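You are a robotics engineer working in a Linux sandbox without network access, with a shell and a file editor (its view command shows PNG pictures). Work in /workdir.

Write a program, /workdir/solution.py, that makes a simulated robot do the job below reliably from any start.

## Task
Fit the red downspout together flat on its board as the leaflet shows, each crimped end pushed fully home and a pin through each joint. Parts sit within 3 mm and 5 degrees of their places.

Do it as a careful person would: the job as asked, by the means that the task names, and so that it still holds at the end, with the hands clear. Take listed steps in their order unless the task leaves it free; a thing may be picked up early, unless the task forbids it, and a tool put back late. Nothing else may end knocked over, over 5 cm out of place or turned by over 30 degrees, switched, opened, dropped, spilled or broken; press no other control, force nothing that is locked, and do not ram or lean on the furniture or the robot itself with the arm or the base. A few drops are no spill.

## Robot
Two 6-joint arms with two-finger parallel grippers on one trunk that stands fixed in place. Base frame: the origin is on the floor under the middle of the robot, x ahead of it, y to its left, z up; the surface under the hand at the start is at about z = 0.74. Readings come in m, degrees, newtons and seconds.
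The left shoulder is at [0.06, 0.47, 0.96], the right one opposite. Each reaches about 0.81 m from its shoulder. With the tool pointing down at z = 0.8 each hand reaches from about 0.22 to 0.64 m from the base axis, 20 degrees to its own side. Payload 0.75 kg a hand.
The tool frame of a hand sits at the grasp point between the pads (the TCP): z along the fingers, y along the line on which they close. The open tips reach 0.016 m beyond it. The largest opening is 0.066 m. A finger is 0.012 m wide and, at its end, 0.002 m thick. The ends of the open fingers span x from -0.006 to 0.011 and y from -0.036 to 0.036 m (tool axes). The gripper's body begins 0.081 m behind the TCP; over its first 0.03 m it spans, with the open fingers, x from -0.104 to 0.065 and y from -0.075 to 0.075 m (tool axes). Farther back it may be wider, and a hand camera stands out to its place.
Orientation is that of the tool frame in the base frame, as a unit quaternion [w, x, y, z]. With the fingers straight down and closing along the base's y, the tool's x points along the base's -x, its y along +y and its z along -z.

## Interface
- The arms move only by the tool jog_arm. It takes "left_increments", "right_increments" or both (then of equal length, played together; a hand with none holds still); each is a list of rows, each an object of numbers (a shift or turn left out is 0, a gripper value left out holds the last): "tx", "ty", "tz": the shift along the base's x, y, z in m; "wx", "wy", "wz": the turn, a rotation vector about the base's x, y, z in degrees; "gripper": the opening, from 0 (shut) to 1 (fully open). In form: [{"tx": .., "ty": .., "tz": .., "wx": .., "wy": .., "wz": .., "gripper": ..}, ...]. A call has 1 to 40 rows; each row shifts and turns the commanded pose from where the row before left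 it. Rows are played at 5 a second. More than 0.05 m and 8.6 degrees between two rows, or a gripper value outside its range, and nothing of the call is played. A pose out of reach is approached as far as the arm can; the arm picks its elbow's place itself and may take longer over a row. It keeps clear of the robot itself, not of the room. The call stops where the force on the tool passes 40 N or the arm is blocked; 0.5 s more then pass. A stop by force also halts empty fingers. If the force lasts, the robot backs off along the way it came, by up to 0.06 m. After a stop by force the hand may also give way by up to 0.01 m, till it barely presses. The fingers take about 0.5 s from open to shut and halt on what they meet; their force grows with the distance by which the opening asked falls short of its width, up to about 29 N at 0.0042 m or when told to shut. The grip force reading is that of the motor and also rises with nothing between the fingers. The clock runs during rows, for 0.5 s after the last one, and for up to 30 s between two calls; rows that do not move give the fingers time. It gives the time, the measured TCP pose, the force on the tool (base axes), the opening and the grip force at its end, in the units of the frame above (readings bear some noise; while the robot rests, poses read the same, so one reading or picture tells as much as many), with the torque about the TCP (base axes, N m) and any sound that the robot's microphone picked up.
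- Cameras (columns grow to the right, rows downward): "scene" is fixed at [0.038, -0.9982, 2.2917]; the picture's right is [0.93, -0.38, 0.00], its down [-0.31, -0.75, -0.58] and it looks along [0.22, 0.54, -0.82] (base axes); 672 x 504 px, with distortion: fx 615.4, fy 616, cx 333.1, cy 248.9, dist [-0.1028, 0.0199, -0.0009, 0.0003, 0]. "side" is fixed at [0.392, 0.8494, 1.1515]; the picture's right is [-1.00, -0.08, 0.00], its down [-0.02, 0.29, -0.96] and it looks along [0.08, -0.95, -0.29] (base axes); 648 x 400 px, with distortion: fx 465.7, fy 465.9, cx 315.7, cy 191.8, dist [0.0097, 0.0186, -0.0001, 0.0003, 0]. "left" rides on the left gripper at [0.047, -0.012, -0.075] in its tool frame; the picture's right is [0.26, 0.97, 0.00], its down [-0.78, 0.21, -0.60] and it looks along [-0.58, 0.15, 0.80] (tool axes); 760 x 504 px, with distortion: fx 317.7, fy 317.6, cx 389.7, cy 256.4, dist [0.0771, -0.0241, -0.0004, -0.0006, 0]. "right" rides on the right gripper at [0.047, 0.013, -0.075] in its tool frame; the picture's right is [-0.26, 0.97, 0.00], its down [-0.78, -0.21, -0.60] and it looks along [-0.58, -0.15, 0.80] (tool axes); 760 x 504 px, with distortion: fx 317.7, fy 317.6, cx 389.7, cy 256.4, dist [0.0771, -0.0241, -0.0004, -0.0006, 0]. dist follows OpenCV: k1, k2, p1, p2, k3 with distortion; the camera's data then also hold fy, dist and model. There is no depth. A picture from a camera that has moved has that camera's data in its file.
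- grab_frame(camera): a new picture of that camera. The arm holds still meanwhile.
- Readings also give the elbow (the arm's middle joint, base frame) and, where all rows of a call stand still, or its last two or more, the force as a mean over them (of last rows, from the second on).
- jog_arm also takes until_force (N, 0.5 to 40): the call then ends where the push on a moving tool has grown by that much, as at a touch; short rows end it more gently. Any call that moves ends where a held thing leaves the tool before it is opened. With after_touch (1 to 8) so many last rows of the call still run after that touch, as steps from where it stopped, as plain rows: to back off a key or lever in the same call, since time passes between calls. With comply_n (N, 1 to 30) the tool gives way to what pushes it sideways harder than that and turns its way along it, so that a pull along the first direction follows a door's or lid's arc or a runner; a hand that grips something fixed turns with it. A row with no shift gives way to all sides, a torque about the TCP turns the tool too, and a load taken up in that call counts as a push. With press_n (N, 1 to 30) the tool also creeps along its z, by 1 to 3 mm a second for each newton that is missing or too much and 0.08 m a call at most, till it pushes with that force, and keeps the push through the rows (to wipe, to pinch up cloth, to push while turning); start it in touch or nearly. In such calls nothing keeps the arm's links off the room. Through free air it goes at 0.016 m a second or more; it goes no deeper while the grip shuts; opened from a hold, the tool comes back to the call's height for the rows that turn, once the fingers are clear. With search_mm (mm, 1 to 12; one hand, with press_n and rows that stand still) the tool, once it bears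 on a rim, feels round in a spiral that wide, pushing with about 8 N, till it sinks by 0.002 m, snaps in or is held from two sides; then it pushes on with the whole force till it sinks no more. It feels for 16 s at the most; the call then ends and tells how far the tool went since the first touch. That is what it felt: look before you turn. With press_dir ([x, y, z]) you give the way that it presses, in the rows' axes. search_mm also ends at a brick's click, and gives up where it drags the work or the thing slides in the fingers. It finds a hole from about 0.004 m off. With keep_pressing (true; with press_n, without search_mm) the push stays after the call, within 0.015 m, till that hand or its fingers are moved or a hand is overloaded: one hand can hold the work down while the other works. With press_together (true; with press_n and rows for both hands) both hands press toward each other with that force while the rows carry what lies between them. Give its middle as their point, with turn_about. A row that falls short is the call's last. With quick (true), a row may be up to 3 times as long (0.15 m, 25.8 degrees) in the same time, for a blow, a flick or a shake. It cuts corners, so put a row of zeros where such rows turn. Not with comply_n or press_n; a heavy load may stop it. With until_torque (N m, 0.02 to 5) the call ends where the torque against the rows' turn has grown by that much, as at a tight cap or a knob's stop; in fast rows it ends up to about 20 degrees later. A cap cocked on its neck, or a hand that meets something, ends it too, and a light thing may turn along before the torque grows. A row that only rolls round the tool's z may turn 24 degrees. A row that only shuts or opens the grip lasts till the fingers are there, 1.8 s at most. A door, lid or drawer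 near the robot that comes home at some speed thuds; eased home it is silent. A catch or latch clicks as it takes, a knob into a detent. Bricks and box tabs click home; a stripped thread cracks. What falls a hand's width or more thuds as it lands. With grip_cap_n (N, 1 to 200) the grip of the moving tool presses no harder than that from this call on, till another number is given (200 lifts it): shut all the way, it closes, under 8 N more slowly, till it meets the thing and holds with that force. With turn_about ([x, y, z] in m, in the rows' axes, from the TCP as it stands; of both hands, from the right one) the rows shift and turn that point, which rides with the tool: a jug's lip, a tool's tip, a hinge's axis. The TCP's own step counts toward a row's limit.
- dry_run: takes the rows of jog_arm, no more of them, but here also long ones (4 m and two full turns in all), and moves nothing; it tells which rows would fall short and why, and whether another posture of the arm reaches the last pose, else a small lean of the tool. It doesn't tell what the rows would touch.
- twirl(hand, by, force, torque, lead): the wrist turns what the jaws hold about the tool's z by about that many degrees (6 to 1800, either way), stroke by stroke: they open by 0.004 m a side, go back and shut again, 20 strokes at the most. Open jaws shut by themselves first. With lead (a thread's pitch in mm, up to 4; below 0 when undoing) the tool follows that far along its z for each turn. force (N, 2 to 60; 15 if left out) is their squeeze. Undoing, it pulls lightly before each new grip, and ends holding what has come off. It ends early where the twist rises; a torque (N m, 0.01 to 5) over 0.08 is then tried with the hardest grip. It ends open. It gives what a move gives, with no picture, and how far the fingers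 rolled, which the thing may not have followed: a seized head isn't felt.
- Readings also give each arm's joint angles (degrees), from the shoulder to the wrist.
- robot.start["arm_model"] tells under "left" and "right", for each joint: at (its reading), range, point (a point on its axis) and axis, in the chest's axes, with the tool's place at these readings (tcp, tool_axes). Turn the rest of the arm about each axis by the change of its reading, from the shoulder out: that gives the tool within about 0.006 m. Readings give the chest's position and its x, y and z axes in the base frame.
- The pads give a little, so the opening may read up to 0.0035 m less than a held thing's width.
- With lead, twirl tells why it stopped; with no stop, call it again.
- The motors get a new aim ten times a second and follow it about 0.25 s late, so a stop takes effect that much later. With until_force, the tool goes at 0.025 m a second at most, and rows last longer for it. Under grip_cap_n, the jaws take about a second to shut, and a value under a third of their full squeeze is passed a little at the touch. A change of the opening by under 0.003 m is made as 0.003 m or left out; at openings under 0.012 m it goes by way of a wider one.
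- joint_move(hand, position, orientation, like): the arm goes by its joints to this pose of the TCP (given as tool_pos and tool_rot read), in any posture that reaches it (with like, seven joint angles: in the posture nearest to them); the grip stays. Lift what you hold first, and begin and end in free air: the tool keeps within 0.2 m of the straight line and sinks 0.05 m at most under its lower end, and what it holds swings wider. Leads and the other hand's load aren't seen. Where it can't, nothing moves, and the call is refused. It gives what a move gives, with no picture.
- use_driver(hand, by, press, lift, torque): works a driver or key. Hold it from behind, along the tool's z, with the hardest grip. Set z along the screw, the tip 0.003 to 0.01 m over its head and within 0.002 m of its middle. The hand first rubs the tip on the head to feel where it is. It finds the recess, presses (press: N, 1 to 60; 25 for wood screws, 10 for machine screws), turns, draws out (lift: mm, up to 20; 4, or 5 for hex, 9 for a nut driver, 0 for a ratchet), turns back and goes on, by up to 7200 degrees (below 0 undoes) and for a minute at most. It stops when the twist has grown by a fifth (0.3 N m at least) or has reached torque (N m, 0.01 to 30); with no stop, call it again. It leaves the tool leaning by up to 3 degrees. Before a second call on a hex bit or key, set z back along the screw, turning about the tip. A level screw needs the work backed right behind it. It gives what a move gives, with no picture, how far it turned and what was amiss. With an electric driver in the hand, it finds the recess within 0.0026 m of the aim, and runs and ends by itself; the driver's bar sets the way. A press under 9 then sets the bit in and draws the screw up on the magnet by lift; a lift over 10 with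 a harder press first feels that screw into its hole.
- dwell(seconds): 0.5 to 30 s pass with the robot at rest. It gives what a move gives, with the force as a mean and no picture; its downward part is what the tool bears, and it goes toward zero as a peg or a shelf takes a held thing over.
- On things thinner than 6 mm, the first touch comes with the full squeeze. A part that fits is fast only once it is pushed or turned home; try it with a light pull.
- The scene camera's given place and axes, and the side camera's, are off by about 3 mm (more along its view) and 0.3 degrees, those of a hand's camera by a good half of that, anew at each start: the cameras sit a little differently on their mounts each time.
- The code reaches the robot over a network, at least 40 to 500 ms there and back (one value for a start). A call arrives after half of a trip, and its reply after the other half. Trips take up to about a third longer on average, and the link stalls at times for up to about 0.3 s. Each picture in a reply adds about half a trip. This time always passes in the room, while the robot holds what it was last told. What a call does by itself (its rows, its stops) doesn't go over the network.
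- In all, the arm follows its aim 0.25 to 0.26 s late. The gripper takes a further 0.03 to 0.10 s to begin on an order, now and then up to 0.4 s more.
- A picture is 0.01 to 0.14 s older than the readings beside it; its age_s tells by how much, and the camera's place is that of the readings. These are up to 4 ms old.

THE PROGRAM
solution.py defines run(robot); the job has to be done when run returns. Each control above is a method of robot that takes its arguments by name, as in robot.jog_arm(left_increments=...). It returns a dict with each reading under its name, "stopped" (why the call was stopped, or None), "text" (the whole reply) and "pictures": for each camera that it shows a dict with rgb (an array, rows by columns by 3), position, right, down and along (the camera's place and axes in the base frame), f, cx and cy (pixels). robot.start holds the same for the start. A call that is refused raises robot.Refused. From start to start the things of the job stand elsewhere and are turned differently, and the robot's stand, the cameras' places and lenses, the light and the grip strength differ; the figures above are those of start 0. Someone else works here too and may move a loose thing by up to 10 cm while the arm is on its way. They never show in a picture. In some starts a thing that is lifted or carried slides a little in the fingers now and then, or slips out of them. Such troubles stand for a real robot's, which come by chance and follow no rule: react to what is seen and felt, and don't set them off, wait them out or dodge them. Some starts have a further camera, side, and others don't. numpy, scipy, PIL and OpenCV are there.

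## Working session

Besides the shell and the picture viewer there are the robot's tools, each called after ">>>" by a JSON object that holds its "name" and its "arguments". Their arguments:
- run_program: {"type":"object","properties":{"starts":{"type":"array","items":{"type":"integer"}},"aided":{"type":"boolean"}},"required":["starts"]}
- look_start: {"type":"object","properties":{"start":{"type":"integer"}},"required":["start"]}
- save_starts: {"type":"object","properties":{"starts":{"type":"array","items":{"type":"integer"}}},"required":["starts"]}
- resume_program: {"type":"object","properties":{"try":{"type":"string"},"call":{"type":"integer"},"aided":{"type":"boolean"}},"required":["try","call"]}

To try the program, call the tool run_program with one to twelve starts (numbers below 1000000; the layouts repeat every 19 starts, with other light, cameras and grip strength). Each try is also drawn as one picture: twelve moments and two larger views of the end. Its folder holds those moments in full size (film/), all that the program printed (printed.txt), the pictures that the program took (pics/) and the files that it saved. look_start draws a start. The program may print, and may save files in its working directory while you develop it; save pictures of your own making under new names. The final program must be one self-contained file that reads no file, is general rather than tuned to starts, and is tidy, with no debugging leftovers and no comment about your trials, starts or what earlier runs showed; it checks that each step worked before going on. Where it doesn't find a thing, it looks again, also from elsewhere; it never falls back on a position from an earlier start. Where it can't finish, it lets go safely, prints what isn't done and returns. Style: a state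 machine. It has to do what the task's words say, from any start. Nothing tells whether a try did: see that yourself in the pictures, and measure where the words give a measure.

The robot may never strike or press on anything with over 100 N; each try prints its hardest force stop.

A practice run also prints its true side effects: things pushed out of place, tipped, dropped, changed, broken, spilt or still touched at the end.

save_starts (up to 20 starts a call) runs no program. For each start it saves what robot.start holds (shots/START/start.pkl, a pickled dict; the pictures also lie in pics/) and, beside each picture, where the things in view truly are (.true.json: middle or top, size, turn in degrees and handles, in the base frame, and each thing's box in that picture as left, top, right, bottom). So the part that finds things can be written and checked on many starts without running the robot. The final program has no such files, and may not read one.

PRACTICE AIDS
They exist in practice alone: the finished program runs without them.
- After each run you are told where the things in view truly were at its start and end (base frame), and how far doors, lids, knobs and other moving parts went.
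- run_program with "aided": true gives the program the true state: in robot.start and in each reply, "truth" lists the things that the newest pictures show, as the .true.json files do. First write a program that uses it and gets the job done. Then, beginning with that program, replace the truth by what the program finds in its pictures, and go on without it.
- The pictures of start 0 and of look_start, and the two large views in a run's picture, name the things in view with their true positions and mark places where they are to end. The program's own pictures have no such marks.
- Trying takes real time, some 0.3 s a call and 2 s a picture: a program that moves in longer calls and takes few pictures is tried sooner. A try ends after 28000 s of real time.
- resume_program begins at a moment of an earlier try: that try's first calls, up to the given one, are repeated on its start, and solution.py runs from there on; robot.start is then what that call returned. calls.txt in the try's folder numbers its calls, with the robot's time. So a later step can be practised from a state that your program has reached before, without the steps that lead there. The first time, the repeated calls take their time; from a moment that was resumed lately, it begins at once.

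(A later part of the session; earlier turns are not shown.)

```bash
cd /workdir && cat src/j_job.py
```

```text
# ---------------------------------------------------------------- the job

# Poses for a look round, given for the left hand: x, y, z, yaw, lean, roll.
PARK = (0.28, 0.52, 1.05, 0, 0, 0)
SURVEY = [(0.34, 0.42, 1.06, 0, 0, 0), (0.50, 0.44, 1.04, 0, 0, 0), (0.55, 0.28, 0.95, -60, 22, 35),
          (0.48, 0.16, 1.04, -20, 5, 20), (0.34, 0.14, 1.06, -20, 0, 20), (0.32, 0.16, 0.93, -45, 35, 0),
          (0.44, 0.04, 0.94, -48, 12, -70), (0.46, 0.10, 0.93, 10, 18, 100), (0.50, 0.22, 0.94, -30, -18, 0),
          (0.27, 0.20, 1.05, -30, -8, 30), (0.27, 0.42, 1.05, 0, -8, 0)]
PIN_COUNT = len(STEPS)
SEAT = PIN_SHANK - (TOP_Z - HOLE_Z)         # how far below the hole the tip of a seated pin is
# Where a pin is tried in its first, second and third go at a hole: how far beyond it and beside it.
FEELS = [[(0, 0), (0, 0), (-0.003, 0)], [(0, 0), (0.003, 0), (-0.005, 0)], [(0, 0), (0, 0.0025), (0, -0.0025)]]
SIDESTEPS = [0, 0, 0.0015, -0.0015]          # how far to the side a crimp is aimed in its first, second, ... go at a mouth
GLIDE = 0.0008                              # how far over the board a part is pushed along
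TOLERANCE, GOOD_SKEW = 0.003, 0.0025        # how far a part may lie from its place, and how far it is left to
MOST_TROUBLES, MOST_MOVES, MOST_PUSHES, MOST_NUDGES = 12, 130, 6, 3


class State(enum.Enum):
    SURVEY = 'look round and find everything'
    DECIDE = 'choose the next step'
    CARRY = 'bring a part or a pin to another place'
    PUSH = 'push a crimp home'
    MEASURE = 'look closely at a joint'
    PIN = 'put a pin through a joint'
    SHIFT = 'slide the whole downspout a little, so that its pinning can go on'
    INSPECT = 'measure the finished downspout'
    STRAIGHTEN = 'take the kinks out of a pinned branch'
    RECOVER = 'let go after a step that failed'
    LEAVE = 'take the hands away and report'
    END = 'nothing more'


def pose_at(grasp, place, lift=0.0):
    """The tool's pose in one grasp of a thing at a place."""
    p, r = tool_poses(grasp, place, lift)
    return p[0, 0], r[0, 0]


class Job:
    """The state machine: each state is a method that does its step, checks it and returns the next state."""

    def __init__(self, robot):
        self.robot = robot
        self.hands = [Hand(side, robot) for side in SIDES]
        self.out = list(self.hands)             # hands that are not parked
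        self.board, self.parts, self.pins = None, make_kit(), []
        self.move = self.step = self.branch = self.attempt = self.hold = None
        self.built = []                         # the joints that have been made
        self.gaps, self.skews = {}, {}          # of joints and branches, as measured since a part was last touched
        self.entries, self.pushes, self.stalled, self.nudges = (collections.Counter() for _ in range(4))
        self.driven, self.troubles, self.moves = [], [], 0
        self.recovering = False

    def run(self):
        state = State.SURVEY
        while state is not State.END:
            try:
                state = getattr(self, state.name.lower())()
            except (Trouble, self.robot.Refused) as trouble:
                self.troubles.append(str(trouble))
                state = State.RECOVER if state is not State.LEAVE else State.END

    @property
    def world(self):
        return World(self.board, [part for part in self.parts if part.place is not None] + self.pins)

    @property
    def planner(self):
        return Planner(self.hands, self.board, self.parts, self.pins)

    # -------- going about

    def park(self, hand):
        goal = hand.joints(hand.own_pose(*PARK))
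        hand.swing([goal] if self.board is None else route(hand, goal, self.world))
        self.out.remove(hand)

    def bring_out(self, hand):
        """Only one hand is over the board at a time."""
        for other in [h for h in self.out if h is not hand]:
            self.park(other)
        self.out = [hand]

    def travel(self, hand, goal, opening, world=None):
        world = world or self.world
        if hand.leeway(goal) < -2:
            raise Trouble(f'the {hand.side} hand does not reach there')
        self.bring_out(hand)
        if opening != hand.opening:
            ends, cost = exits(hand, hand.goal, world)
            if len(ends) and headroom(hand, hand.pose, hand.opening) < 0:
                hand.swing([ends[cost.argmin()]])
            hand.grip(opening)
        hand.swing(route(hand, goal, world))

    def look_at(self, hand, spots, weights, count):
        views = []
        for q in viewpoints(hand, spots, weights, self.world, count):
            self.travel(hand, q, FULL_OPENING)
            views.append(hand.look())
        return views

    def nearest_hand(self, spot):
        return min(self.hands, key=lambda hand: norm(hand.shoulder - spot) - 0.03 * (hand in self.out))

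    # -------- keeping track of things

    def refit(self, part, views, reach):
        """Brings a part's place up to date if the views show enough of it. Returns whether its hole or pin bears that out."""
        others = [p for p in self.parts if p is not part and p.place is not None]
        place, merit, holes = fit_part(part, part.place, views, others, reach)
        if merit + 40 * holes < -20:
            raise Trouble(f'the {part.name} is not where it was')
        if merit + 40 * holes > 30:
            part.place = place
        return holes > 0 or part.pinned

    def refind(self, pin, views):
        for reach in (0.005, 0.018):
            found = fit_pin(views, pin.place, reach, self.parts, 0.04)
            if found and norm(found[1][:2] - pin.place[:2]) < reach - 0.001 and all(
                    norm(found[1][:2] - other.place[:2]) > 0.01 for other in self.pins if other is not pin):
                pin.place = found[1]
                return
        raise Trouble('a pin is not where it was')

    def observe(self, views, things, reach=0.006):
        """Brings the places of some things up to date, and makes sure that nothing else in sight has moved."""
        for part in [t for t in things if isinstance(t, Part)]:
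            self.refit(part, views, reach)
        if any(at_odds(view, self.board, self.parts) for view in views):
            raise Trouble('a part is not where it was')
        for pin in self.pins:
            if pin in things or any(astray(view, pin, self.parts) for view in views):
                self.refind(pin, views)

    def study(self, hand, parts):
        """Looks closely at some parts, most of all at their holes."""
        spots = [to_world(p.place, p.points([-0.036, 0.036], TOP_Z - 0.01, 0.025)) for p in parts]
        weights = [np.full(len(s), 1 / len(s)) for s in spots] + [np.full(len(parts), 0.7)]
        views = self.look_at(hand, np.concatenate(spots + [[p.hole() for p in parts]]), np.concatenate(weights), 1 + len(parts))
        for part in parts:
            if not views or not self.refit(part, views, 0.012):
                views += self.look_at(self.nearest_hand(part.hole()), part.hole()[None], np.ones(1), 2)
                if not views or not self.refit(part, views, 0.012):
                    raise Trouble(f'the hole in the {part.name} is not where it should be')
        self.observe(views, parts, 0.004)
        return views

    def note_standing_pins(self, views, parts):
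        for part in parts:
            votes = [vote for vote in (pin_stands(view, part) for view in views) if vote is not None]
            if votes:
                part.pinned = bool(np.mean(votes) > 0.4)

    def place_by_seam(self, step, views):
        """A pinned pipe shows neither its hole nor its ends, so its place along its axis is taken from a seam."""
        crimp, mouth = (self.parts[i] for i in sorted(step))
        pipe, closing = (crimp, 1) if mouth.bend else (mouth, -1)
        pipe.place = compose(pipe.place, [closing * seam(self.parts, *step)[0], 0, 0])
        pipe.place = compose(pipe.place, [-closing * min(dark_line(views, mouth) or 0, 0.002), 0, 0])

    def trace_chain(self, views):
        """Follows the joined parts from the long pipe on; a push may have shoved them. Returns those found."""
        pipe = self.parts[ANCHOR]
        for shifts in (np.outer(np.arange(-4, 5), [0, 0.025, 0]), np.outer(np.arange(-6, 7), [0.016, 0, 0])):
            pipe.place, there = best_fit(pipe, [compose(pipe.place, shift) for shift in shifts], views, [])
        known = [pipe] * bool(there)
        for moving, fixed in [step for step in STEPS if self.pushes[step]]:
            part, mouth = self.parts[moving], self.parts[max(moving, fixed)]
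            if self.parts[fixed] not in known:
                continue
            gaps = range(4) if mouth not in self.driven else range(-4, 5) if mouth is pipe else [0]
            guesses = [home(self.parts, moving, fixed, gap * 0.014) for gap in gaps] + [part.place] * (part.place is not None)
            part.place, there = best_fit(part, guesses, views, known)
            known += [part] * bool(there)
            if there and mouth in self.driven and not mouth.bend:
                self.place_by_seam((moving, fixed), views)
        return known

    def locate(self, views):
        """Finds the parts and pins in some views. Returns whether all of them are there."""
        known = self.trace_chain(views) if self.pushes[STEPS[0]] and self.parts[ANCHOR].place is not None else []
        missing = [part for part in self.parts if part not in known]
        for part in missing:
            part.place = None
        search_parts(missing, views, self.board, known)
        if any(part.place is None for part in self.parts):
            return False
        final = assembly(self.parts, self.parts[ANCHOR].place)[0]
        (a, a_home), (b, b_home) = [(self.parts[i], final[i].place) for i in (2, 4)]
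        if norm((a.place - a_home)[:2]) + norm((b.place - b_home)[:2]) > norm((b.place - a_home)[:2]) + norm((a.place - b_home)[:2]):
            a.place, b.place = b.place, a.place
        self.note_standing_pins(views, self.driven)
        lying = PIN_COUNT - sum(part.pinned for part in self.parts)
        self.pins = [Pin(place) for place in find_pins(views, self.board, self.parts)[:lying]]
        return len(self.pins) == lying

    # -------- taking and letting go

    def reach_round(self, hand, thing, grasp):
        """Looks at a thing and comes down round it. Returns False if it lies otherwise than was planned for."""
        planned, taking = compose(thing.place, thing.middle), grasp.taking()
        self.attempt = hand, hand.joints(pose_at(taking, thing.place))
        self.travel(hand, hand.joints(pose_at(taking, thing.place, thing.hover)), grasp.opening[0])
        self.observe([hand.look()], [thing])
        off = relative(planned, compose(thing.place, thing.middle))
        if norm(off[:2]) > 0.003 or abs(off[2]) > 5:
            return False
        self.hold = hand, thing, grasp, None
        over, close, down = (pose_at(taking, thing.place, lift) for lift in (thing.hover, thing.skim, -0.003 * isinstance(thing, Pin)))
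        hand.run_up(over, close, down, 0.0015)
        hand.learn(0.6)
        hand.line([down], 0.04, steady=True)
        if hand.miss()[2] < -0.009:
            raise Trouble(f'the fingers met something on their way round the {thing.name}')
        return True

    def take(self, hand, thing, grasp):
        """Takes hold of a thing. Returns the grasp as it came about, or None if the thing has to be planned for anew."""
        if not self.reach_round(hand, thing, grasp):
            return None
        hand.grip(0)
        self.check_grip()
        p, r = hand.pose
        across = np.r_[r[:2, 1], 0] / norm(r[:2, 1])
        slide = p - pose_at(grasp.taking(), thing.place)[0]
        slide -= across * (slide @ across)
        if isinstance(thing, Pin):
            slide[2] = (FINGERTIP @ grasp.pose[1][0].T)[:, 2].min() - (FINGERTIP @ r.T)[:, 2].min()
        back = rot_z(heading(grasp.pose[1][0][:, 1]) - heading(across))
        held = grasp.pose[0] + back @ slide, (back @ r)[None]
        self.hold = hand, thing, grasp, held
        return held

    def check_grip(self):
        hand, thing, grasp, _ = self.hold
        if not -0.0045 < hand.width - grasp.width[0] < 0.003:
            raise Trouble(f'the {thing.name} is not properly between the fingers')

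    def held_place(self):
        """Where the hand has what it holds."""
        (p, r), held = self.hold[0].pose, self.hold[3]
        yaw = heading(r[:, 1]) - heading(held[1][0, :, 1])
        return np.r_[(p - rot_z(yaw) @ held[0][0])[:2], yaw]

    def release(self):
        hand, thing, grasp, _ = self.hold
        hand.relax()
        hand.grip(grasp.opening[0])
        self.hold, hand.load = None, np.zeros((0, 4))
        hand.shift(UP * thing.hover, 0.05)

    def set_down(self, place):
        hand, thing, _, held = self.hold
        over, close, down = (pose_at(held, place, lift) for lift in (0.02, 0.008, -0.001))
        hand.run_up(over, close, down, 0.002, 2)
        hand.learn(0.6)
        hand.line([down], 0.03, steady=True)
        thing.place = self.held_place()
        self.release()

    def put_back(self):
        """Lays a held pin down where it was taken."""
        hand, pin, _, held = self.hold
        self.travel(hand, hand.joints(pose_at(held, pin.place, pin.hover)), 0, self.world.without(pin))
        self.set_down(pin.place)

    # -------- joining

    def ajar(self, step, next_to_pin):
        """Whether a joint may stand too far open."""
        if step not in self.gaps:
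            return next_to_pin or seam(self.parts, *step)[0] > 0.0055
        allowed = 0.0025 if not next_to_pin else 0.0005 if self.stalled[step] else 0.0012
        return self.gaps[step] > allowed and self.pushes[step] < MOST_PUSHES

    def slide_home(self, moving, fixed, shut):
        """Lines the held part up and slides it in until its seam comes to shut, where the joint is closed. The crimp
        creeps over the rim; if it has caught on it before, it goes in only a little way, and a little to one side."""
        hand, part, _, held = self.hold
        part.place = self.held_place()
        gap, offset, _ = seam(self.parts, moving, fixed) - [shut, 0, 0]
        stop = -0.001

        def pose(back, lift=GLIDE):
            return pose_at(held, home(self.parts, moving, fixed, shut + back, offset), lift)

        if gap < ENTERED:
            hand.way = 0.7 * np.sign(hand.joints(pose(gap - 0.01)) - hand.joints(pose(gap)))
        else:
            start, gap, offset = max(gap, LINE_UP), CRIMP + 0.002, SIDESTEPS[self.entries[self.step] % len(SIDESTEPS)]
            stop = CRIMP - 0.01 if self.entries[self.step] else stop
            self.entries[self.step] += 1
            hand.run_up(pose(start, 0.004), pose(gap + 0.004, 0.004), pose(0, 0.004), 0.001, 1)
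            for _ in range(3):
                hand.run_up(pose(start + 0.002), pose(gap + 0.004), pose(0), 0.0015, 2)
                for back in (0.002, 0):
                    hand.line([pose(gap + back)], 0.01, steady=True)
                    off = norm(np.cross(hand.miss()[:3], pose(1)[0] - pose(0)[0]))
                    hand.learn(0.4)
                if off < 0.0012:
                    break
        unloaded = hand.bias.copy()
        for _ in range(10):
            gap = max(gap - (0.003 if gap > CRIMP - 0.003 else 0.008), stop)
            hand.line([pose(gap)], 0.012, steady=True)
            part.place = self.held_place()
            if seam(self.parts, moving, fixed)[0] < shut + stop + 0.0007:
                break
            hand.learn(0.5)
        hand.bias = unloaded

    # -------- pinning

    def aim_pin(self, part, body, tip, rotation, feel):
        """Looks at the held pin and at a hole, and brings the tip just over it. Returns the tip and the spot aimed at."""
        hand, hole = self.hold[0], part.hole()
        self.check_grip()
        view, axis = hand.look(), (tip - body) / norm(tip - body)
        slide = slide_in_hand(view, body, axis)
        if not abs(slide) < 0.006:
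            raise Trouble('the pin has slid in the fingers')
        tip, hole = tip + slide * axis, (find_hole(view, part, part.place) or [hole])[0]
        target = hole + rot_z(heading(rotation[:, 2])) @ [feel[0] - 0.0005, feel[1], 0] - 0.0006 * along(part.place[2])
        hand.run_up(*[(target + UP * lift - rotation @ tip, rotation) for lift in (0.019, 0.008, -SEAT)], 0.002)
        hand.trim(tip, target + UP * 0.0035, 0.0008)
        return tip, target

    def sink_pin(self, part, tip, target):
        """Lowers the held pin with a light push. If it stalls, its tip is steered to the side where the crimp's hole
        lies when a joint stands a little open. Returns whether the pin is seated."""
        hand, stalls = self.hold[0], 0
        for _ in range(12):
            now, goal = (p + r @ tip - target for p, r in (hand.pose, hand.true_pose(hand.goal)))
            blocked = now[2] - goal[2] > 0.003
            stalls += blocked
            if blocked and -now[2] > SEAT - 0.0035 or stalls > 3:
                break
            steer = (-0.001 * stalls * along(part.place[2]) - now) * blocked
            lowest = max(now[2] - 0.0075, -SEAT - 0.0045, goal[2] - (0.0025 if goal[2] > -0.001 else 0.0075))
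            hand.shift(np.r_[steer[:2], lowest - goal[2]], 0.015)
        return -now[2] > SEAT - 0.0035

    # -------- the states

    def survey(self):
        for hand in list(self.out):
            self.park(hand)
        views = []
        for turn in (0, 25, -25):
            for hand in self.hands:
                if hand.opening != FULL_OPENING:
                    hand.grip(FULL_OPENING)
                self.out = [hand]
                for x, y, z, yaw, lean, roll in SURVEY:
                    q = hand.joints(hand.own_pose(x - abs(turn) * 0.0008, y + turn * 0.0016, z, yaw, lean, roll + turn))
                    if hand.leeway(q) > 0:
                        hand.swing([q])
                        views.append(hand.look())
                hand.swing([hand.joints(hand.own_pose(*PARK))])
                self.out = []
            if self.board is None:
                agree = calibrate(self.hands, views) > 12
                tied = [sum(agree[i].any() for i, v in enumerate(views) if v.arm is hand) for hand in self.hands]
                self.board = find_board(views) if min(tied) >= 6 else None
            if self.board is not None and self.locate(views):
                break
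        if self.board is None or any(part.place is None for part in self.parts):
            self.troubles.append('not all parts can be found')
            return State.LEAVE
        self.gaps, self.skews = {}, {}
        return State.DECIDE

    def decide(self):
        self.moves, self.attempt = self.moves + 1, None
        if self.moves > MOST_MOVES or len(self.troubles) >= MOST_TROUBLES:
            return State.LEAVE
        planner = self.planner
        self.built = built = planner.built()
        bare = [step for index in PIN_ORDER for step in STEPS if max(step) == index and not self.parts[index].pinned]
        for self.step in built:
            if self.step in bare and self.ajar(self.step, built == STEPS and self.step == bare[0]):
                if self.step not in self.gaps:
                    return State.MEASURE
                self.move = planner.fit(*self.step) or planner.fit(*self.step[::-1])
                if self.move:
                    return State.CARRY if self.move.lift else State.PUSH
        if built != STEPS:
            self.step = STEPS[len(built)]
            if self.step not in self.gaps and (self.pushes[self.step] or planner.joined(*self.step)):
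                return State.MEASURE
            if planner.joined(*self.step):
                self.move = None
            elif built or planner.workable(self.parts[ANCHOR].place):
                self.move = planner.clear_pin()
            else:
                self.move = planner.lay_anchor()
            self.move = self.move or planner.fit(*self.step)
        elif bare and self.pins:
            self.step = bare[0]
            self.move = planner.pin(max(self.step))
            if isinstance(self.move, tuple):
                return State.PIN
            if not self.move:
                self.move = planner.shift(max(self.step))
                if self.move:
                    return State.SHIFT
        elif not bare and not self.skews:
            return State.INSPECT
        else:
            for self.branch, off in self.skews.items():
                if off > GOOD_SKEW and self.nudges[self.branch] < MOST_NUDGES:
                    self.move = planner.straighten(self.branch)
                    if self.move:
                        return State.STRAIGHTEN
            return State.LEAVE
        if not self.move:
            raise Trouble('no way was found to go on')
        return State.CARRY if self.move.lift else State.PUSH

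    def carry(self):
        move = self.move
        hand, thing = move.hand, move.thing
        held = self.take(hand, thing, move.grasp)
        if held is None:
            return State.DECIDE
        hand.line([pose_at(held, place, move.lift) for place in move.places] + [pose_at(held, move.places[-1], LOW)], 0.08)
        self.check_grip()
        hand.learn(0.7)
        self.set_down(move.places[-1])
        if isinstance(thing, Pin):
            self.observe([hand.look()], [thing])
            return State.DECIDE
        self.gaps.clear()
        if thing is self.parts[self.step[0]] and self.planner.joined(*self.step):
            return State.MEASURE
        self.study(hand, [thing])
        return State.DECIDE

    def push(self):
        part, gap = self.move.thing, self.gaps[self.step]
        self.gaps.clear()
        if self.take(self.move.hand, part, self.move.grasp) is None:
            return State.DECIDE
        self.pushes[self.step] += 1
        moving, fixed = self.step if part is self.parts[self.step[0]] else self.step[::-1]
        self.slide_home(moving, fixed, seam(self.parts, moving, fixed)[0] - gap)
        self.check_grip()
        self.release()
        return State.MEASURE

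    def measure(self):
        crimp, mouth = (self.parts[i] for i in sorted(self.step))
        views = self.study(self.nearest_hand(mouth.hole()), [crimp, mouth])
        gap = seam(self.parts, *self.step)[0]
        if gap < CRIMP / 2 and self.planner.joined(*self.step):
            place, _ = best_fit(mouth, [mouth.place, compose(mouth.place, [CRIMP, 0, 0])], views, [crimp])
            if norm(place[:2] - mouth.place[:2]) > CRIMP / 2:       # the hole in a bare crimp passed for the one in the mouth
                raise Trouble(f'the crimp has not gone into the {mouth.name}')
            line = dark_line(views, mouth)
            if line is not None and gap < 0.007:       # the dark line tells narrow gaps best
                gap = line if line < 0.0026 else max(gap, line)
        self.gaps[self.step] = gap
        return State.DECIDE

    def pin(self):
        (hand, pin, grasp), part = self.move, self.parts[max(self.step)]
        held = self.take(hand, pin, grasp)
        if held is None:
            return State.DECIDE
        held = held[0][0], held[1][0]
        body, tip = ((np.array([x, 0, PIN_Z]) - held[0]) @ held[1] for x in (0, PIN_BODY / 2 + PIN_SHANK))
        world = self.world.without(pin)
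        cost, yaw = plan_drive(hand, part, held, world)
        if np.isinf(cost):
            raise Trouble(f'the hole in the {part.name} is out of reach')
        hand.load = np.array([[*body, 0.009], [*(body + tip) / 2, 0.005], [*tip, 0.004]])
        rotation = pin_poses(held, part.hole(), [yaw], 0)[1][0, 0]
        hand.shift(UP * pin.hover, 0.06)
        self.travel(hand, hand.joints((part.hole() + UP * 0.022 - rotation @ tip, rotation)), 0, world)
        self.gaps.clear()
        for feel in FEELS[self.stalled[self.step] % len(FEELS)]:
            point, target = self.aim_pin(part, body, tip, rotation, feel)
            if self.sink_pin(part, point, target):
                break
            hand.relax()
            hand.shift(UP * (target[2] + 0.022 - (hand.pose[0] + rotation @ point)[2]), 0.04)
        else:
            self.stalled[self.step] += 1
            self.put_back()
            self.troubles.append(f'the pin does not go through the joint at the {part.name}')
            return State.DECIDE
        self.pins.remove(pin)
        self.driven.append(part)
        part.pinned = True
        self.release()
        self.note_standing_pins([hand.look()], [part])
        if not part.pinned:
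            raise Trouble(f'the pin does not stand in the {part.name}')
        return State.DECIDE

    def shift(self):
        hand, part, grasp = self.move.hand, self.move.thing, self.move.grasp
        if self.take(hand, part, grasp) is None:
            return State.DECIDE
        self.troubles.append('a pin or a hole is out of reach')
        hand.line([pose_at(grasp.pose, self.move.places[-1])], 0.01)
        self.release()
        return State.SURVEY

    def inspect(self):
        views, pinned = [], [self.parts[i] for i in PIN_ORDER]
        groups = [BRANCHES[0], (ANCHOR,), BRANCHES[1]]
        for group in groups if self.nearest_hand(self.parts[-1].hole()) in self.out else groups[::-1]:
            views += self.study(self.nearest_hand(self.parts[max(group)].hole()), [self.parts[i] for i in group])
            for i in set(group) & set(PIN_ORDER):
                part = self.parts[i]
                if pin_top(views, part) is None:
                    views += self.look_at(self.nearest_hand(part.hole()), part.button()[None], np.ones(1), 2)
        self.note_standing_pins(views, pinned)
        if not all(part.pinned for part in pinned):
            raise Trouble('a pin has come out')
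        tops = {i: top for i in PIN_ORDER for top in [pin_top(views, self.parts[i])] if top is not None}
        link_up(self.parts, tops)
        self.skews = {branch: skew(self.parts, branch, tops) for branch in BRANCHES}
        return State.DECIDE

    def straighten(self):
        """Slides a branch's last part to its place; the open fingers are then set exactly and shut to centre it.
        A pipe only has to go sideways, and the open fingers push it there without dragging the rest along."""
        hand, part, grasp = self.move.hand, self.move.thing, self.move.grasp
        self.skews = {}
        self.nudges[self.branch] += 1
        if not self.reach_round(hand, part, grasp):
            return State.DECIDE
        pose = pose_at(grasp.pose, compose(part.place, relative(*self.move.places)))
        hand.grip(0 if part.bend else FULL_OPENING)
        hand.line([pose], 0.01)
        hand.grip(FULL_OPENING)
        hand.trim(np.zeros(3), pose[0], 0.0004)
        hand.grip(0)
        self.check_grip()
        self.release()
        final = assembly(self.parts, self.parts[ANCHOR].place)[0]
        for i in self.branch:
            self.parts[i].place = final[i].place
        return State.DECIDE

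    def recover(self):
        if self.attempt:
            (hand, q), self.attempt = self.attempt, None
            hand.shunned.append(q)
        if self.hold:
            hand, thing, _, held = self.hold
            again, self.recovering = self.recovering, True      # a second trouble here leads straight to letting go
            if held is not None and hand.width > 0.005 and not again:
                if isinstance(thing, Pin):
                    self.put_back()
                else:
                    hand.shift(UP * (held[0][0, 2] - hand.pose[0][2]), 0.03)
            if self.hold:
                self.release()
        self.recovering = False
        return State.SURVEY if len(self.troubles) < MOST_TROUBLES else State.LEAVE

    def leave(self):
        for trouble in self.troubles:
            print(f'Trouble on the way: {trouble}.')
        pinned = [self.parts[max(step)].pinned for step in STEPS]
        for step, fast in zip(STEPS, pinned):
            names = ' and '.join('the ' + self.parts[i].name for i in step)
            if step not in self.built:
                print(f'Not done: {names} are not joined.')
            elif not fast:
                print(f'Not done: the joint of {names} has no pin.')
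        skews = [self.skews.get(branch, np.nan) for branch in BRANCHES]
        for branch, off in zip(BRANCHES, skews):
            if all(pinned) and not off <= TOLERANCE:
                print(f'Not done: the end with the {self.parts[branch[-1]].name}',
                      'is not checked.' if np.isnan(off) else f'lies {off * 1000:.1f} mm from its place.')
        if all(pinned) and np.max(skews) <= TOLERANCE:
            print(f'Done: all five joints are pushed home and pinned; the parts lie within {max(skews) * 1000:.1f} mm of their places.')
        for hand in list(self.out):
            self.park(hand)
        return State.END


def run(robot):
    Job(robot).run()
```

```bash
cd /workdir && cp tmp/solution_046.py tmp/safe_solution.py; cat src/d_hand.py; grep -n "def straighten" -A32 src/h_moves.py; grep -n "def skew" -B2 -A25 src/*.py; grep -n "def link_up" -A40 src/*.py
```

```text
# ---------------------------------------------------------------- moving the hands

ROW_KEYS = ('tx', 'ty', 'tz', 'wx', 'wy', 'wz')
NO_PUSH = np.zeros(6)
LEAST_RUN_UP = np.array([0.65, 0.25, 0.35, 0.35, 0.35, 0.4])


class Trouble(Exception):
    """A step did not work out."""


class Hand(Arm):
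    """An arm with its servo: the soft joints are led through their friction and the rest is learnt as a bias."""

    def __init__(self, side, robot):
        super().__init__(side)
        self.robot = robot
        self.note(robot.start)
        self.command = self.read_pose(self.q)
        self.goal, self.bias, self.way = self.q, np.zeros(6), np.zeros(6)
        self.opening = FULL_OPENING

    def note(self, reply):
        q = np.array(reply[self.side + '_joint angles'], float)[[0, 1, 3, 4, 5, 6]]
        q[[0, 3, 5]] *= -self.sign
        finer = self.read_joints((np.array(reply[self.side + '_tool_pos']), self.read_pose(q)[1]))
        self.q = finer if np.abs(finer - q).max() < 0.5 else q
        self.width = reply[self.side + '_width']

    @property
    def pose(self):
        return self.true_pose(self.q)

    def aim(self, q, push):
        """The command under which the arm comes to q; push is the share of each joint's friction to overcome."""
        load = 1.0 + 10.0 * norm((self.read_pose(np.r_[q[:4], 0, 0])[0] - self.shoulder)[:2])
        friction = np.array([0.3, 0.09 * load, 0.5, 0.13, 0.1, 0.33])
        p, r = self.read_pose(q + friction * push - [0, 0.15 * load, 0.5, 0, 0, 0])
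        return p + self.bias[:3], r @ to_matrix(self.bias[3:])

    def play(self, rows):
        for first in range(0, len(rows), 40):
            reply = self.robot.jog_arm(**{self.side + '_increments': rows[first:first + 40]})
            self.note(reply)
            if reply['stopped'] or 'is now the measured one' in reply['text']:
                self.goal, self.command = self.q, self.aim(self.q, NO_PUSH)
                raise Trouble(f'the {self.side} hand was stopped: {reply["stopped"]}')

    def follow(self, path, pushes=None):
        """Moves along a path of joint angles, one set a row; at its end the joints are left in the middle of their play."""
        if pushes is None:
            pushes = np.tanh(np.diff([self.goal, *path], axis=0) / 0.05)
        self.way = pushes[-1]
        aims = [self.aim(q, push) for q, push in zip(path, pushes)]
        rows = []
        for aim in aims + aims[-1:] * 2 + [self.aim(path[-1], NO_PUSH)]:
            shift, turn = aim[0] - self.command[0], to_turn(aim[1] @ self.command[1].T)
            count = 1 + int(max(norm(shift) / 0.049, norm(turn) / 8.5))
            shift, turn = (shift / count).round(4), (turn / count).round(2)         # as finely as the robot takes them
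            rows += [dict(zip(ROW_KEYS, map(float, np.r_[shift, turn])))] * count
            self.command = self.command[0] + shift * count, to_matrix(turn * count) @ self.command[1]
        self.goal = path[-1]
        self.play(rows)

    def line(self, poses, speed, steady=False):
        """Moves the tool along straight lines through true poses. If steady, all joints go on the way that they came."""
        stops, last = [], self.true_pose(self.goal)
        for pose in poses:
            far = max(norm(pose[0] - last[0]), norm(to_turn(pose[1] @ last[1].T)) * 0.002)
            count = 1 + int(far / speed * 5)
            stops += [blend(last, pose, (k + 1) / count) for k in range(count)]
            last = pose
        path = self.joints(tuple(map(np.array, zip(*stops))))
        if self.leeway(path).min() < -2:
            raise Trouble(f'the {self.side} hand cannot follow a straight line there')
        self.follow(path, [self.way] * len(path) if steady else None)

    def shift(self, by, speed):
        p, r = self.true_pose(self.goal)
        self.line([(p + by, r)], speed)

    def swing(self, stops):
        """Moves through free air by the joints, from one set of angles to the next."""
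        path = []
        for a, b in zip([self.goal, *stops], stops):
            far = max(norm(self.read_pose(b)[0] - self.read_pose(a)[0]) / 0.04, np.abs(b - a).max() / 7)
            ease = np.linspace(0, 1, 3 + int(far * 1.3))[1:]
            path += [a + (b - a) * t for t in ease - np.sin(2 * np.pi * ease) / 14]
        self.follow(path)
        self.learn(0.6)

    def miss(self):
        """By how much the tool misses its goal: a shift, and a turn in its own axes."""
        goal, now = self.read_pose(self.goal), self.read_pose(self.q)
        return np.r_[goal[0] - now[0], to_turn(now[1].T @ goal[1])]

    def learn(self, gain):
        self.bias += gain * self.miss()

    def run_up(self, start, pose, onward, within, tries=3):
        """Comes from start to a pose, each joint turning the way that it will go on to onward, so that its friction
        stays the same. Corrects the bias and comes again until the tool misses by less than within."""
        first, last, beyond = (self.joints(p) for p in (start, pose, onward))
        if self.leeway(np.array([first, last, beyond])).min() < -2:
            raise Trouble(f'the {self.side} hand does not reach there')
        way = np.sign(beyond - last)
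        first = last - way * np.maximum(way * (last - first), LEAST_RUN_UP)
        for gain in (0.8, 0.5, 0.4)[:tries]:
            back, forth = between(self.goal, first, 4)[[1, 2, 3, 3]], between(first, last, 6)[1:]
            self.follow([*back, *forth], [np.tanh((first - self.goal) / 0.1)] * len(back) + [way] * len(forth))
            if norm(self.miss()[:3]) < within:
                return
            self.learn(gain)

    def trim(self, point, target, within, tries=8):
        """Lowers the tool in short steps until its point is at a target. It is steered by the wrist, which has least friction."""
        for _ in range(tries):
            p, r = self.pose
            miss = target - p - r @ point
            if norm(miss[:2]) < within and miss[2] > -0.001:
                return
            p, r = self.true_pose(self.goal)
            wrist = p - r[:, 2] * WRIST_TO_TCP
            lever = p + r @ point - wrist
            aside = np.r_[miss[:2], -lever[:2] @ miss[:2] / lever[2]]
            turn = to_matrix(0.6 * np.degrees(np.cross(lever, aside) / (lever @ lever)))
            drop = np.clip(miss[2] - 0.6 * aside[2], -0.0015, 0.0015)
            q = self.joints((wrist + turn @ (p - wrist) + UP * drop, turn @ r))
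            self.follow([q], [np.tanh((q - self.goal) / 0.05) * [1, 1, 1, 0.5, 0.5, 0.5]])

    def relax(self):
        """Takes the strain out of the joints where the hand stands."""
        self.follow([self.q], [NO_PUSH])

    def grip(self, opening):
        self.opening = opening
        self.play([{'gripper': float(min(1.0, opening / FULL_OPENING))}, {}])

    def look(self):
        return View(self, self.robot.grab_frame(camera=self.side)['pictures'][self.side])

    def own_pose(self, x, y, z, yaw, lean, roll):
        """A pose given for the left hand, mirrored for the right one."""
        return np.array([x, y * self.sign, z]), attitude(yaw * self.sign, lean, roll * self.sign)


298:    def straighten(self, branch):
299-        """A push of a branch's last part to its place; the pins make the others follow."""
300-        *riders, last = (self.parts[i] for i in branch)
301-        goal = assembly(self.parts, self.parts[ANCHOR].place)[0][branch[-1]].place
302-        return plan_push(self.hands, last, last.place, goal, self.world, branch[-1] < ANCHOR, riders)
303-
304-    def pin(self, index):
305-        """For a part's hole: a hand, a pin and a grasp to drive it with, or else a move that lays a pin ready."""
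306-        part, best = self.parts[index], (np.inf, None)
307-        drives = {hand: drive_costs(hand, part, self.world) for hand in self.hands}
308-        for (hand, drive), pin in itertools.product(drives.items(), self.pins):
309-            cost = drive + reach_cost(hand, pin, pin.place, DRIVING_GRASPS, self.world.without(pin))
310-            if cost.min() < best[0]:
311-                best = cost.min(), (hand, pin, DRIVING_GRASPS[[cost.argmin()]])
312-        able = sorted((hand for hand in self.hands if np.isfinite(drives[hand].min())), key=lambda h: drives[h].min())
313-        if not able or best[0] < drives[able[0]].min() + 2.5:
314-            return best[1]
315-        pins = sorted(self.pins, key=lambda pin: norm(pin.place[:2] - able[0].shoulder[:2]))
316-        move = next(filter(None, (self.put_aside(pin, hands=able[:1]) for pin in pins)), best[1])
317-        return move or next(filter(None, (self.put_aside(pin) for pin in pins)), None)
318-
319-
src/g_plan.py-92-
src/g_plan.py-93-
src/g_plan.py:94:def skew(parts, branch, tops):
src/g_plan.py-95-    """How far the parts of a branch and the tops of its pins lie from their places round the long pipe, at most."""
src/g_plan.py-96-    final = assembly(parts, parts[ANCHOR].place)[0]
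src/g_plan.py-97-    offs = [norm(to_world(parts[i].place, parts[i].middle) - to_world(final[i].place, parts[i].middle)) for i in branch]
src/g_plan.py-98-    holes = [max(step) for step in STEPS if step[0] in branch]
src/g_plan.py-99-    return max(offs + [norm((tops[i] - parts[i].hole())[:2]) for i in holes if i in tops])
src/g_plan.py-100-
src/g_plan.py-101-
src/g_plan.py-102-# ---------------------------------------------------------------- grasps
src/g_plan.py-103-
src/g_plan.py-104-PIN_PLAY = 0.015                        # by how much the fingers open wider than a pin
src/g_plan.py-105-PIN_OPENING = 2 * PIN_RADIUS + PIN_PLAY
src/g_plan.py-106-FINGERTIP = np.array([[-0.003, 0, 0.016], [0.009, 0, 0.016]])
src/g_plan.py-107-PLATFORM_FRONT, PLATFORM_TOP = 0.18, 0.825
src/g_plan.py-108-LOW, RAISED, HIGH = 0.028, 0.054, 0.105     # lifts for carrying: the usual one, over pins for what may sag, and over pipes
src/g_plan.py-109-
src/g_plan.py-110-
src/g_plan.py-111-def hand_shape(hand, pose, opening):
src/g_plan.py-112-    """Spheres that hold the hand with a small margin, in some poses: centres, radii and the count of the fingers' spheres."""
src/g_plan.py-113-    depth, across, outer, side = combinations([0, 0.15, 0.33, 0.55, 0.78, 1], [0, 0.5, 1], [0, 1], [-1, 1])
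src/g_plan.py-114-    low, high = FINGERTIP[0, 0] - 0.023 * depth, FINGERTIP[1, 0] + 0.017 * depth
src/g_plan.py-115-    fingers = np.c_[low + (high - low) * across, side * outer * (0.003 + 0.022 * depth), 0.016 - 0.076 * depth, 0.003 + 0.001 * depth]
src/g_plan.py-116-    body = [[0, y, -0.092, 0.033] for y in np.linspace(-0.052, 0.052, 5)] + [[0, 0, z, 0.043] for z in (-0.13, -0.165, -0.2)]
src/g_plan.py-117-    cameras = [[0.055, -0.013 * hand.sign, -0.085, 0.02], [-0.045, 0, -0.125, 0.03],
src/g_plan.py-118-               [-0.08, -0.008, -0.113, 0.033], [-0.08, 0.008, -0.113, 0.033]]
src/g_plan.py-119-    shape = np.r_[fingers, body, cameras, hand.load]
src/g_plan.py:73:def link_up(parts, tops):
src/g_plan.py-74-    """Refines the places of the pinned parts by the tops of their pins, as a chain whose joints kink and give a little."""
src/g_plan.py-75-    def chain(x):
src/g_plan.py-76-        places = {ANCHOR: parts[ANCHOR].place + x[:3]}
src/g_plan.py-77-        for (moving, fixed), kink, gap in zip(STEPS, x[3:8], x[8:]):
src/g_plan.py-78-            places[moving] = home(parts, moving, fixed, gap, 0, kink, places[fixed])
src/g_plan.py-79-        return [places[i] for i in range(len(parts))]
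src/g_plan.py-80-
src/g_plan.py-81-    def misfits(x):
src/g_plan.py-82-        places = chain(x)
src/g_plan.py-83-        outlines = [relative(compose(part.place, part.middle), compose(place, part.middle)) / [0.004, 0.001, 0.7]
src/g_plan.py-84-                    for part, place in zip(parts, places)]
src/g_plan.py-85-        pins = [(top - parts[i].hole(places[i]))[:2] / 0.0003 for i, top in tops.items()]
src/g_plan.py-86-        return np.concatenate(outlines + pins + [(x[8:] - 0.0003) / 0.0005])
src/g_plan.py-87-
src/g_plan.py-88-    guess = np.r_[0, 0, 0, [seam(parts, *step)[2] for step in STEPS], np.zeros(len(STEPS))]
src/g_plan.py-89-    best = least_squares(misfits, guess, loss='cauchy', f_scale=2, x_scale='jac', max_nfev=60).x
src/g_plan.py-90-    for part, place in zip(parts, chain(best)):
src/g_plan.py-91-        part.place = place
src/g_plan.py-92-
src/g_plan.py-93-
src/g_plan.py-94-def skew(parts, branch, tops):
src/g_plan.py-95-    """How far the parts of a branch and the tops of its pins lie from their places round the long pipe, at most."""
src/g_plan.py-96-    final = assembly(parts, parts[ANCHOR].place)[0]
src/g_plan.py-97-    offs = [norm(to_world(parts[i].place, parts[i].middle) - to_world(final[i].place, parts[i].middle)) for i in branch]
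src/g_plan.py-98-    holes = [max(step) for step in STEPS if step[0] in branch]
src/g_plan.py-99-    return max(offs + [norm((tops[i] - parts[i].hole())[:2]) for i in holes if i in tops])
src/g_plan.py-100-
src/g_plan.py-101-
src/g_plan.py-102-# ---------------------------------------------------------------- grasps
src/g_plan.py-103-
src/g_plan.py-104-PIN_PLAY = 0.015                        # by how much the fingers open wider than a pin
src/g_plan.py-105-PIN_OPENING = 2 * PIN_RADIUS + PIN_PLAY
src/g_plan.py-106-FINGERTIP = np.array([[-0.003, 0, 0.016], [0.009, 0, 0.016]])
src/g_plan.py-107-PLATFORM_FRONT, PLATFORM_TOP = 0.18, 0.825
src/g_plan.py-108-LOW, RAISED, HIGH = 0.028, 0.054, 0.105     # lifts for carrying: the usual one, over pins for what may sag, and over pipes
src/g_plan.py-109-
src/g_plan.py-110-
src/g_plan.py-111-def hand_shape(hand, pose, opening):
src/g_plan.py-112-    """Spheres that hold the hand with a small margin, in some poses: centres, radii and the count of the fingers' spheres."""
src/g_plan.py-113-    depth, across, outer, side = combinations([0, 0.15, 0.33, 0.55, 0.78, 1], [0, 0.5, 1], [0, 1], [-1, 1])
```

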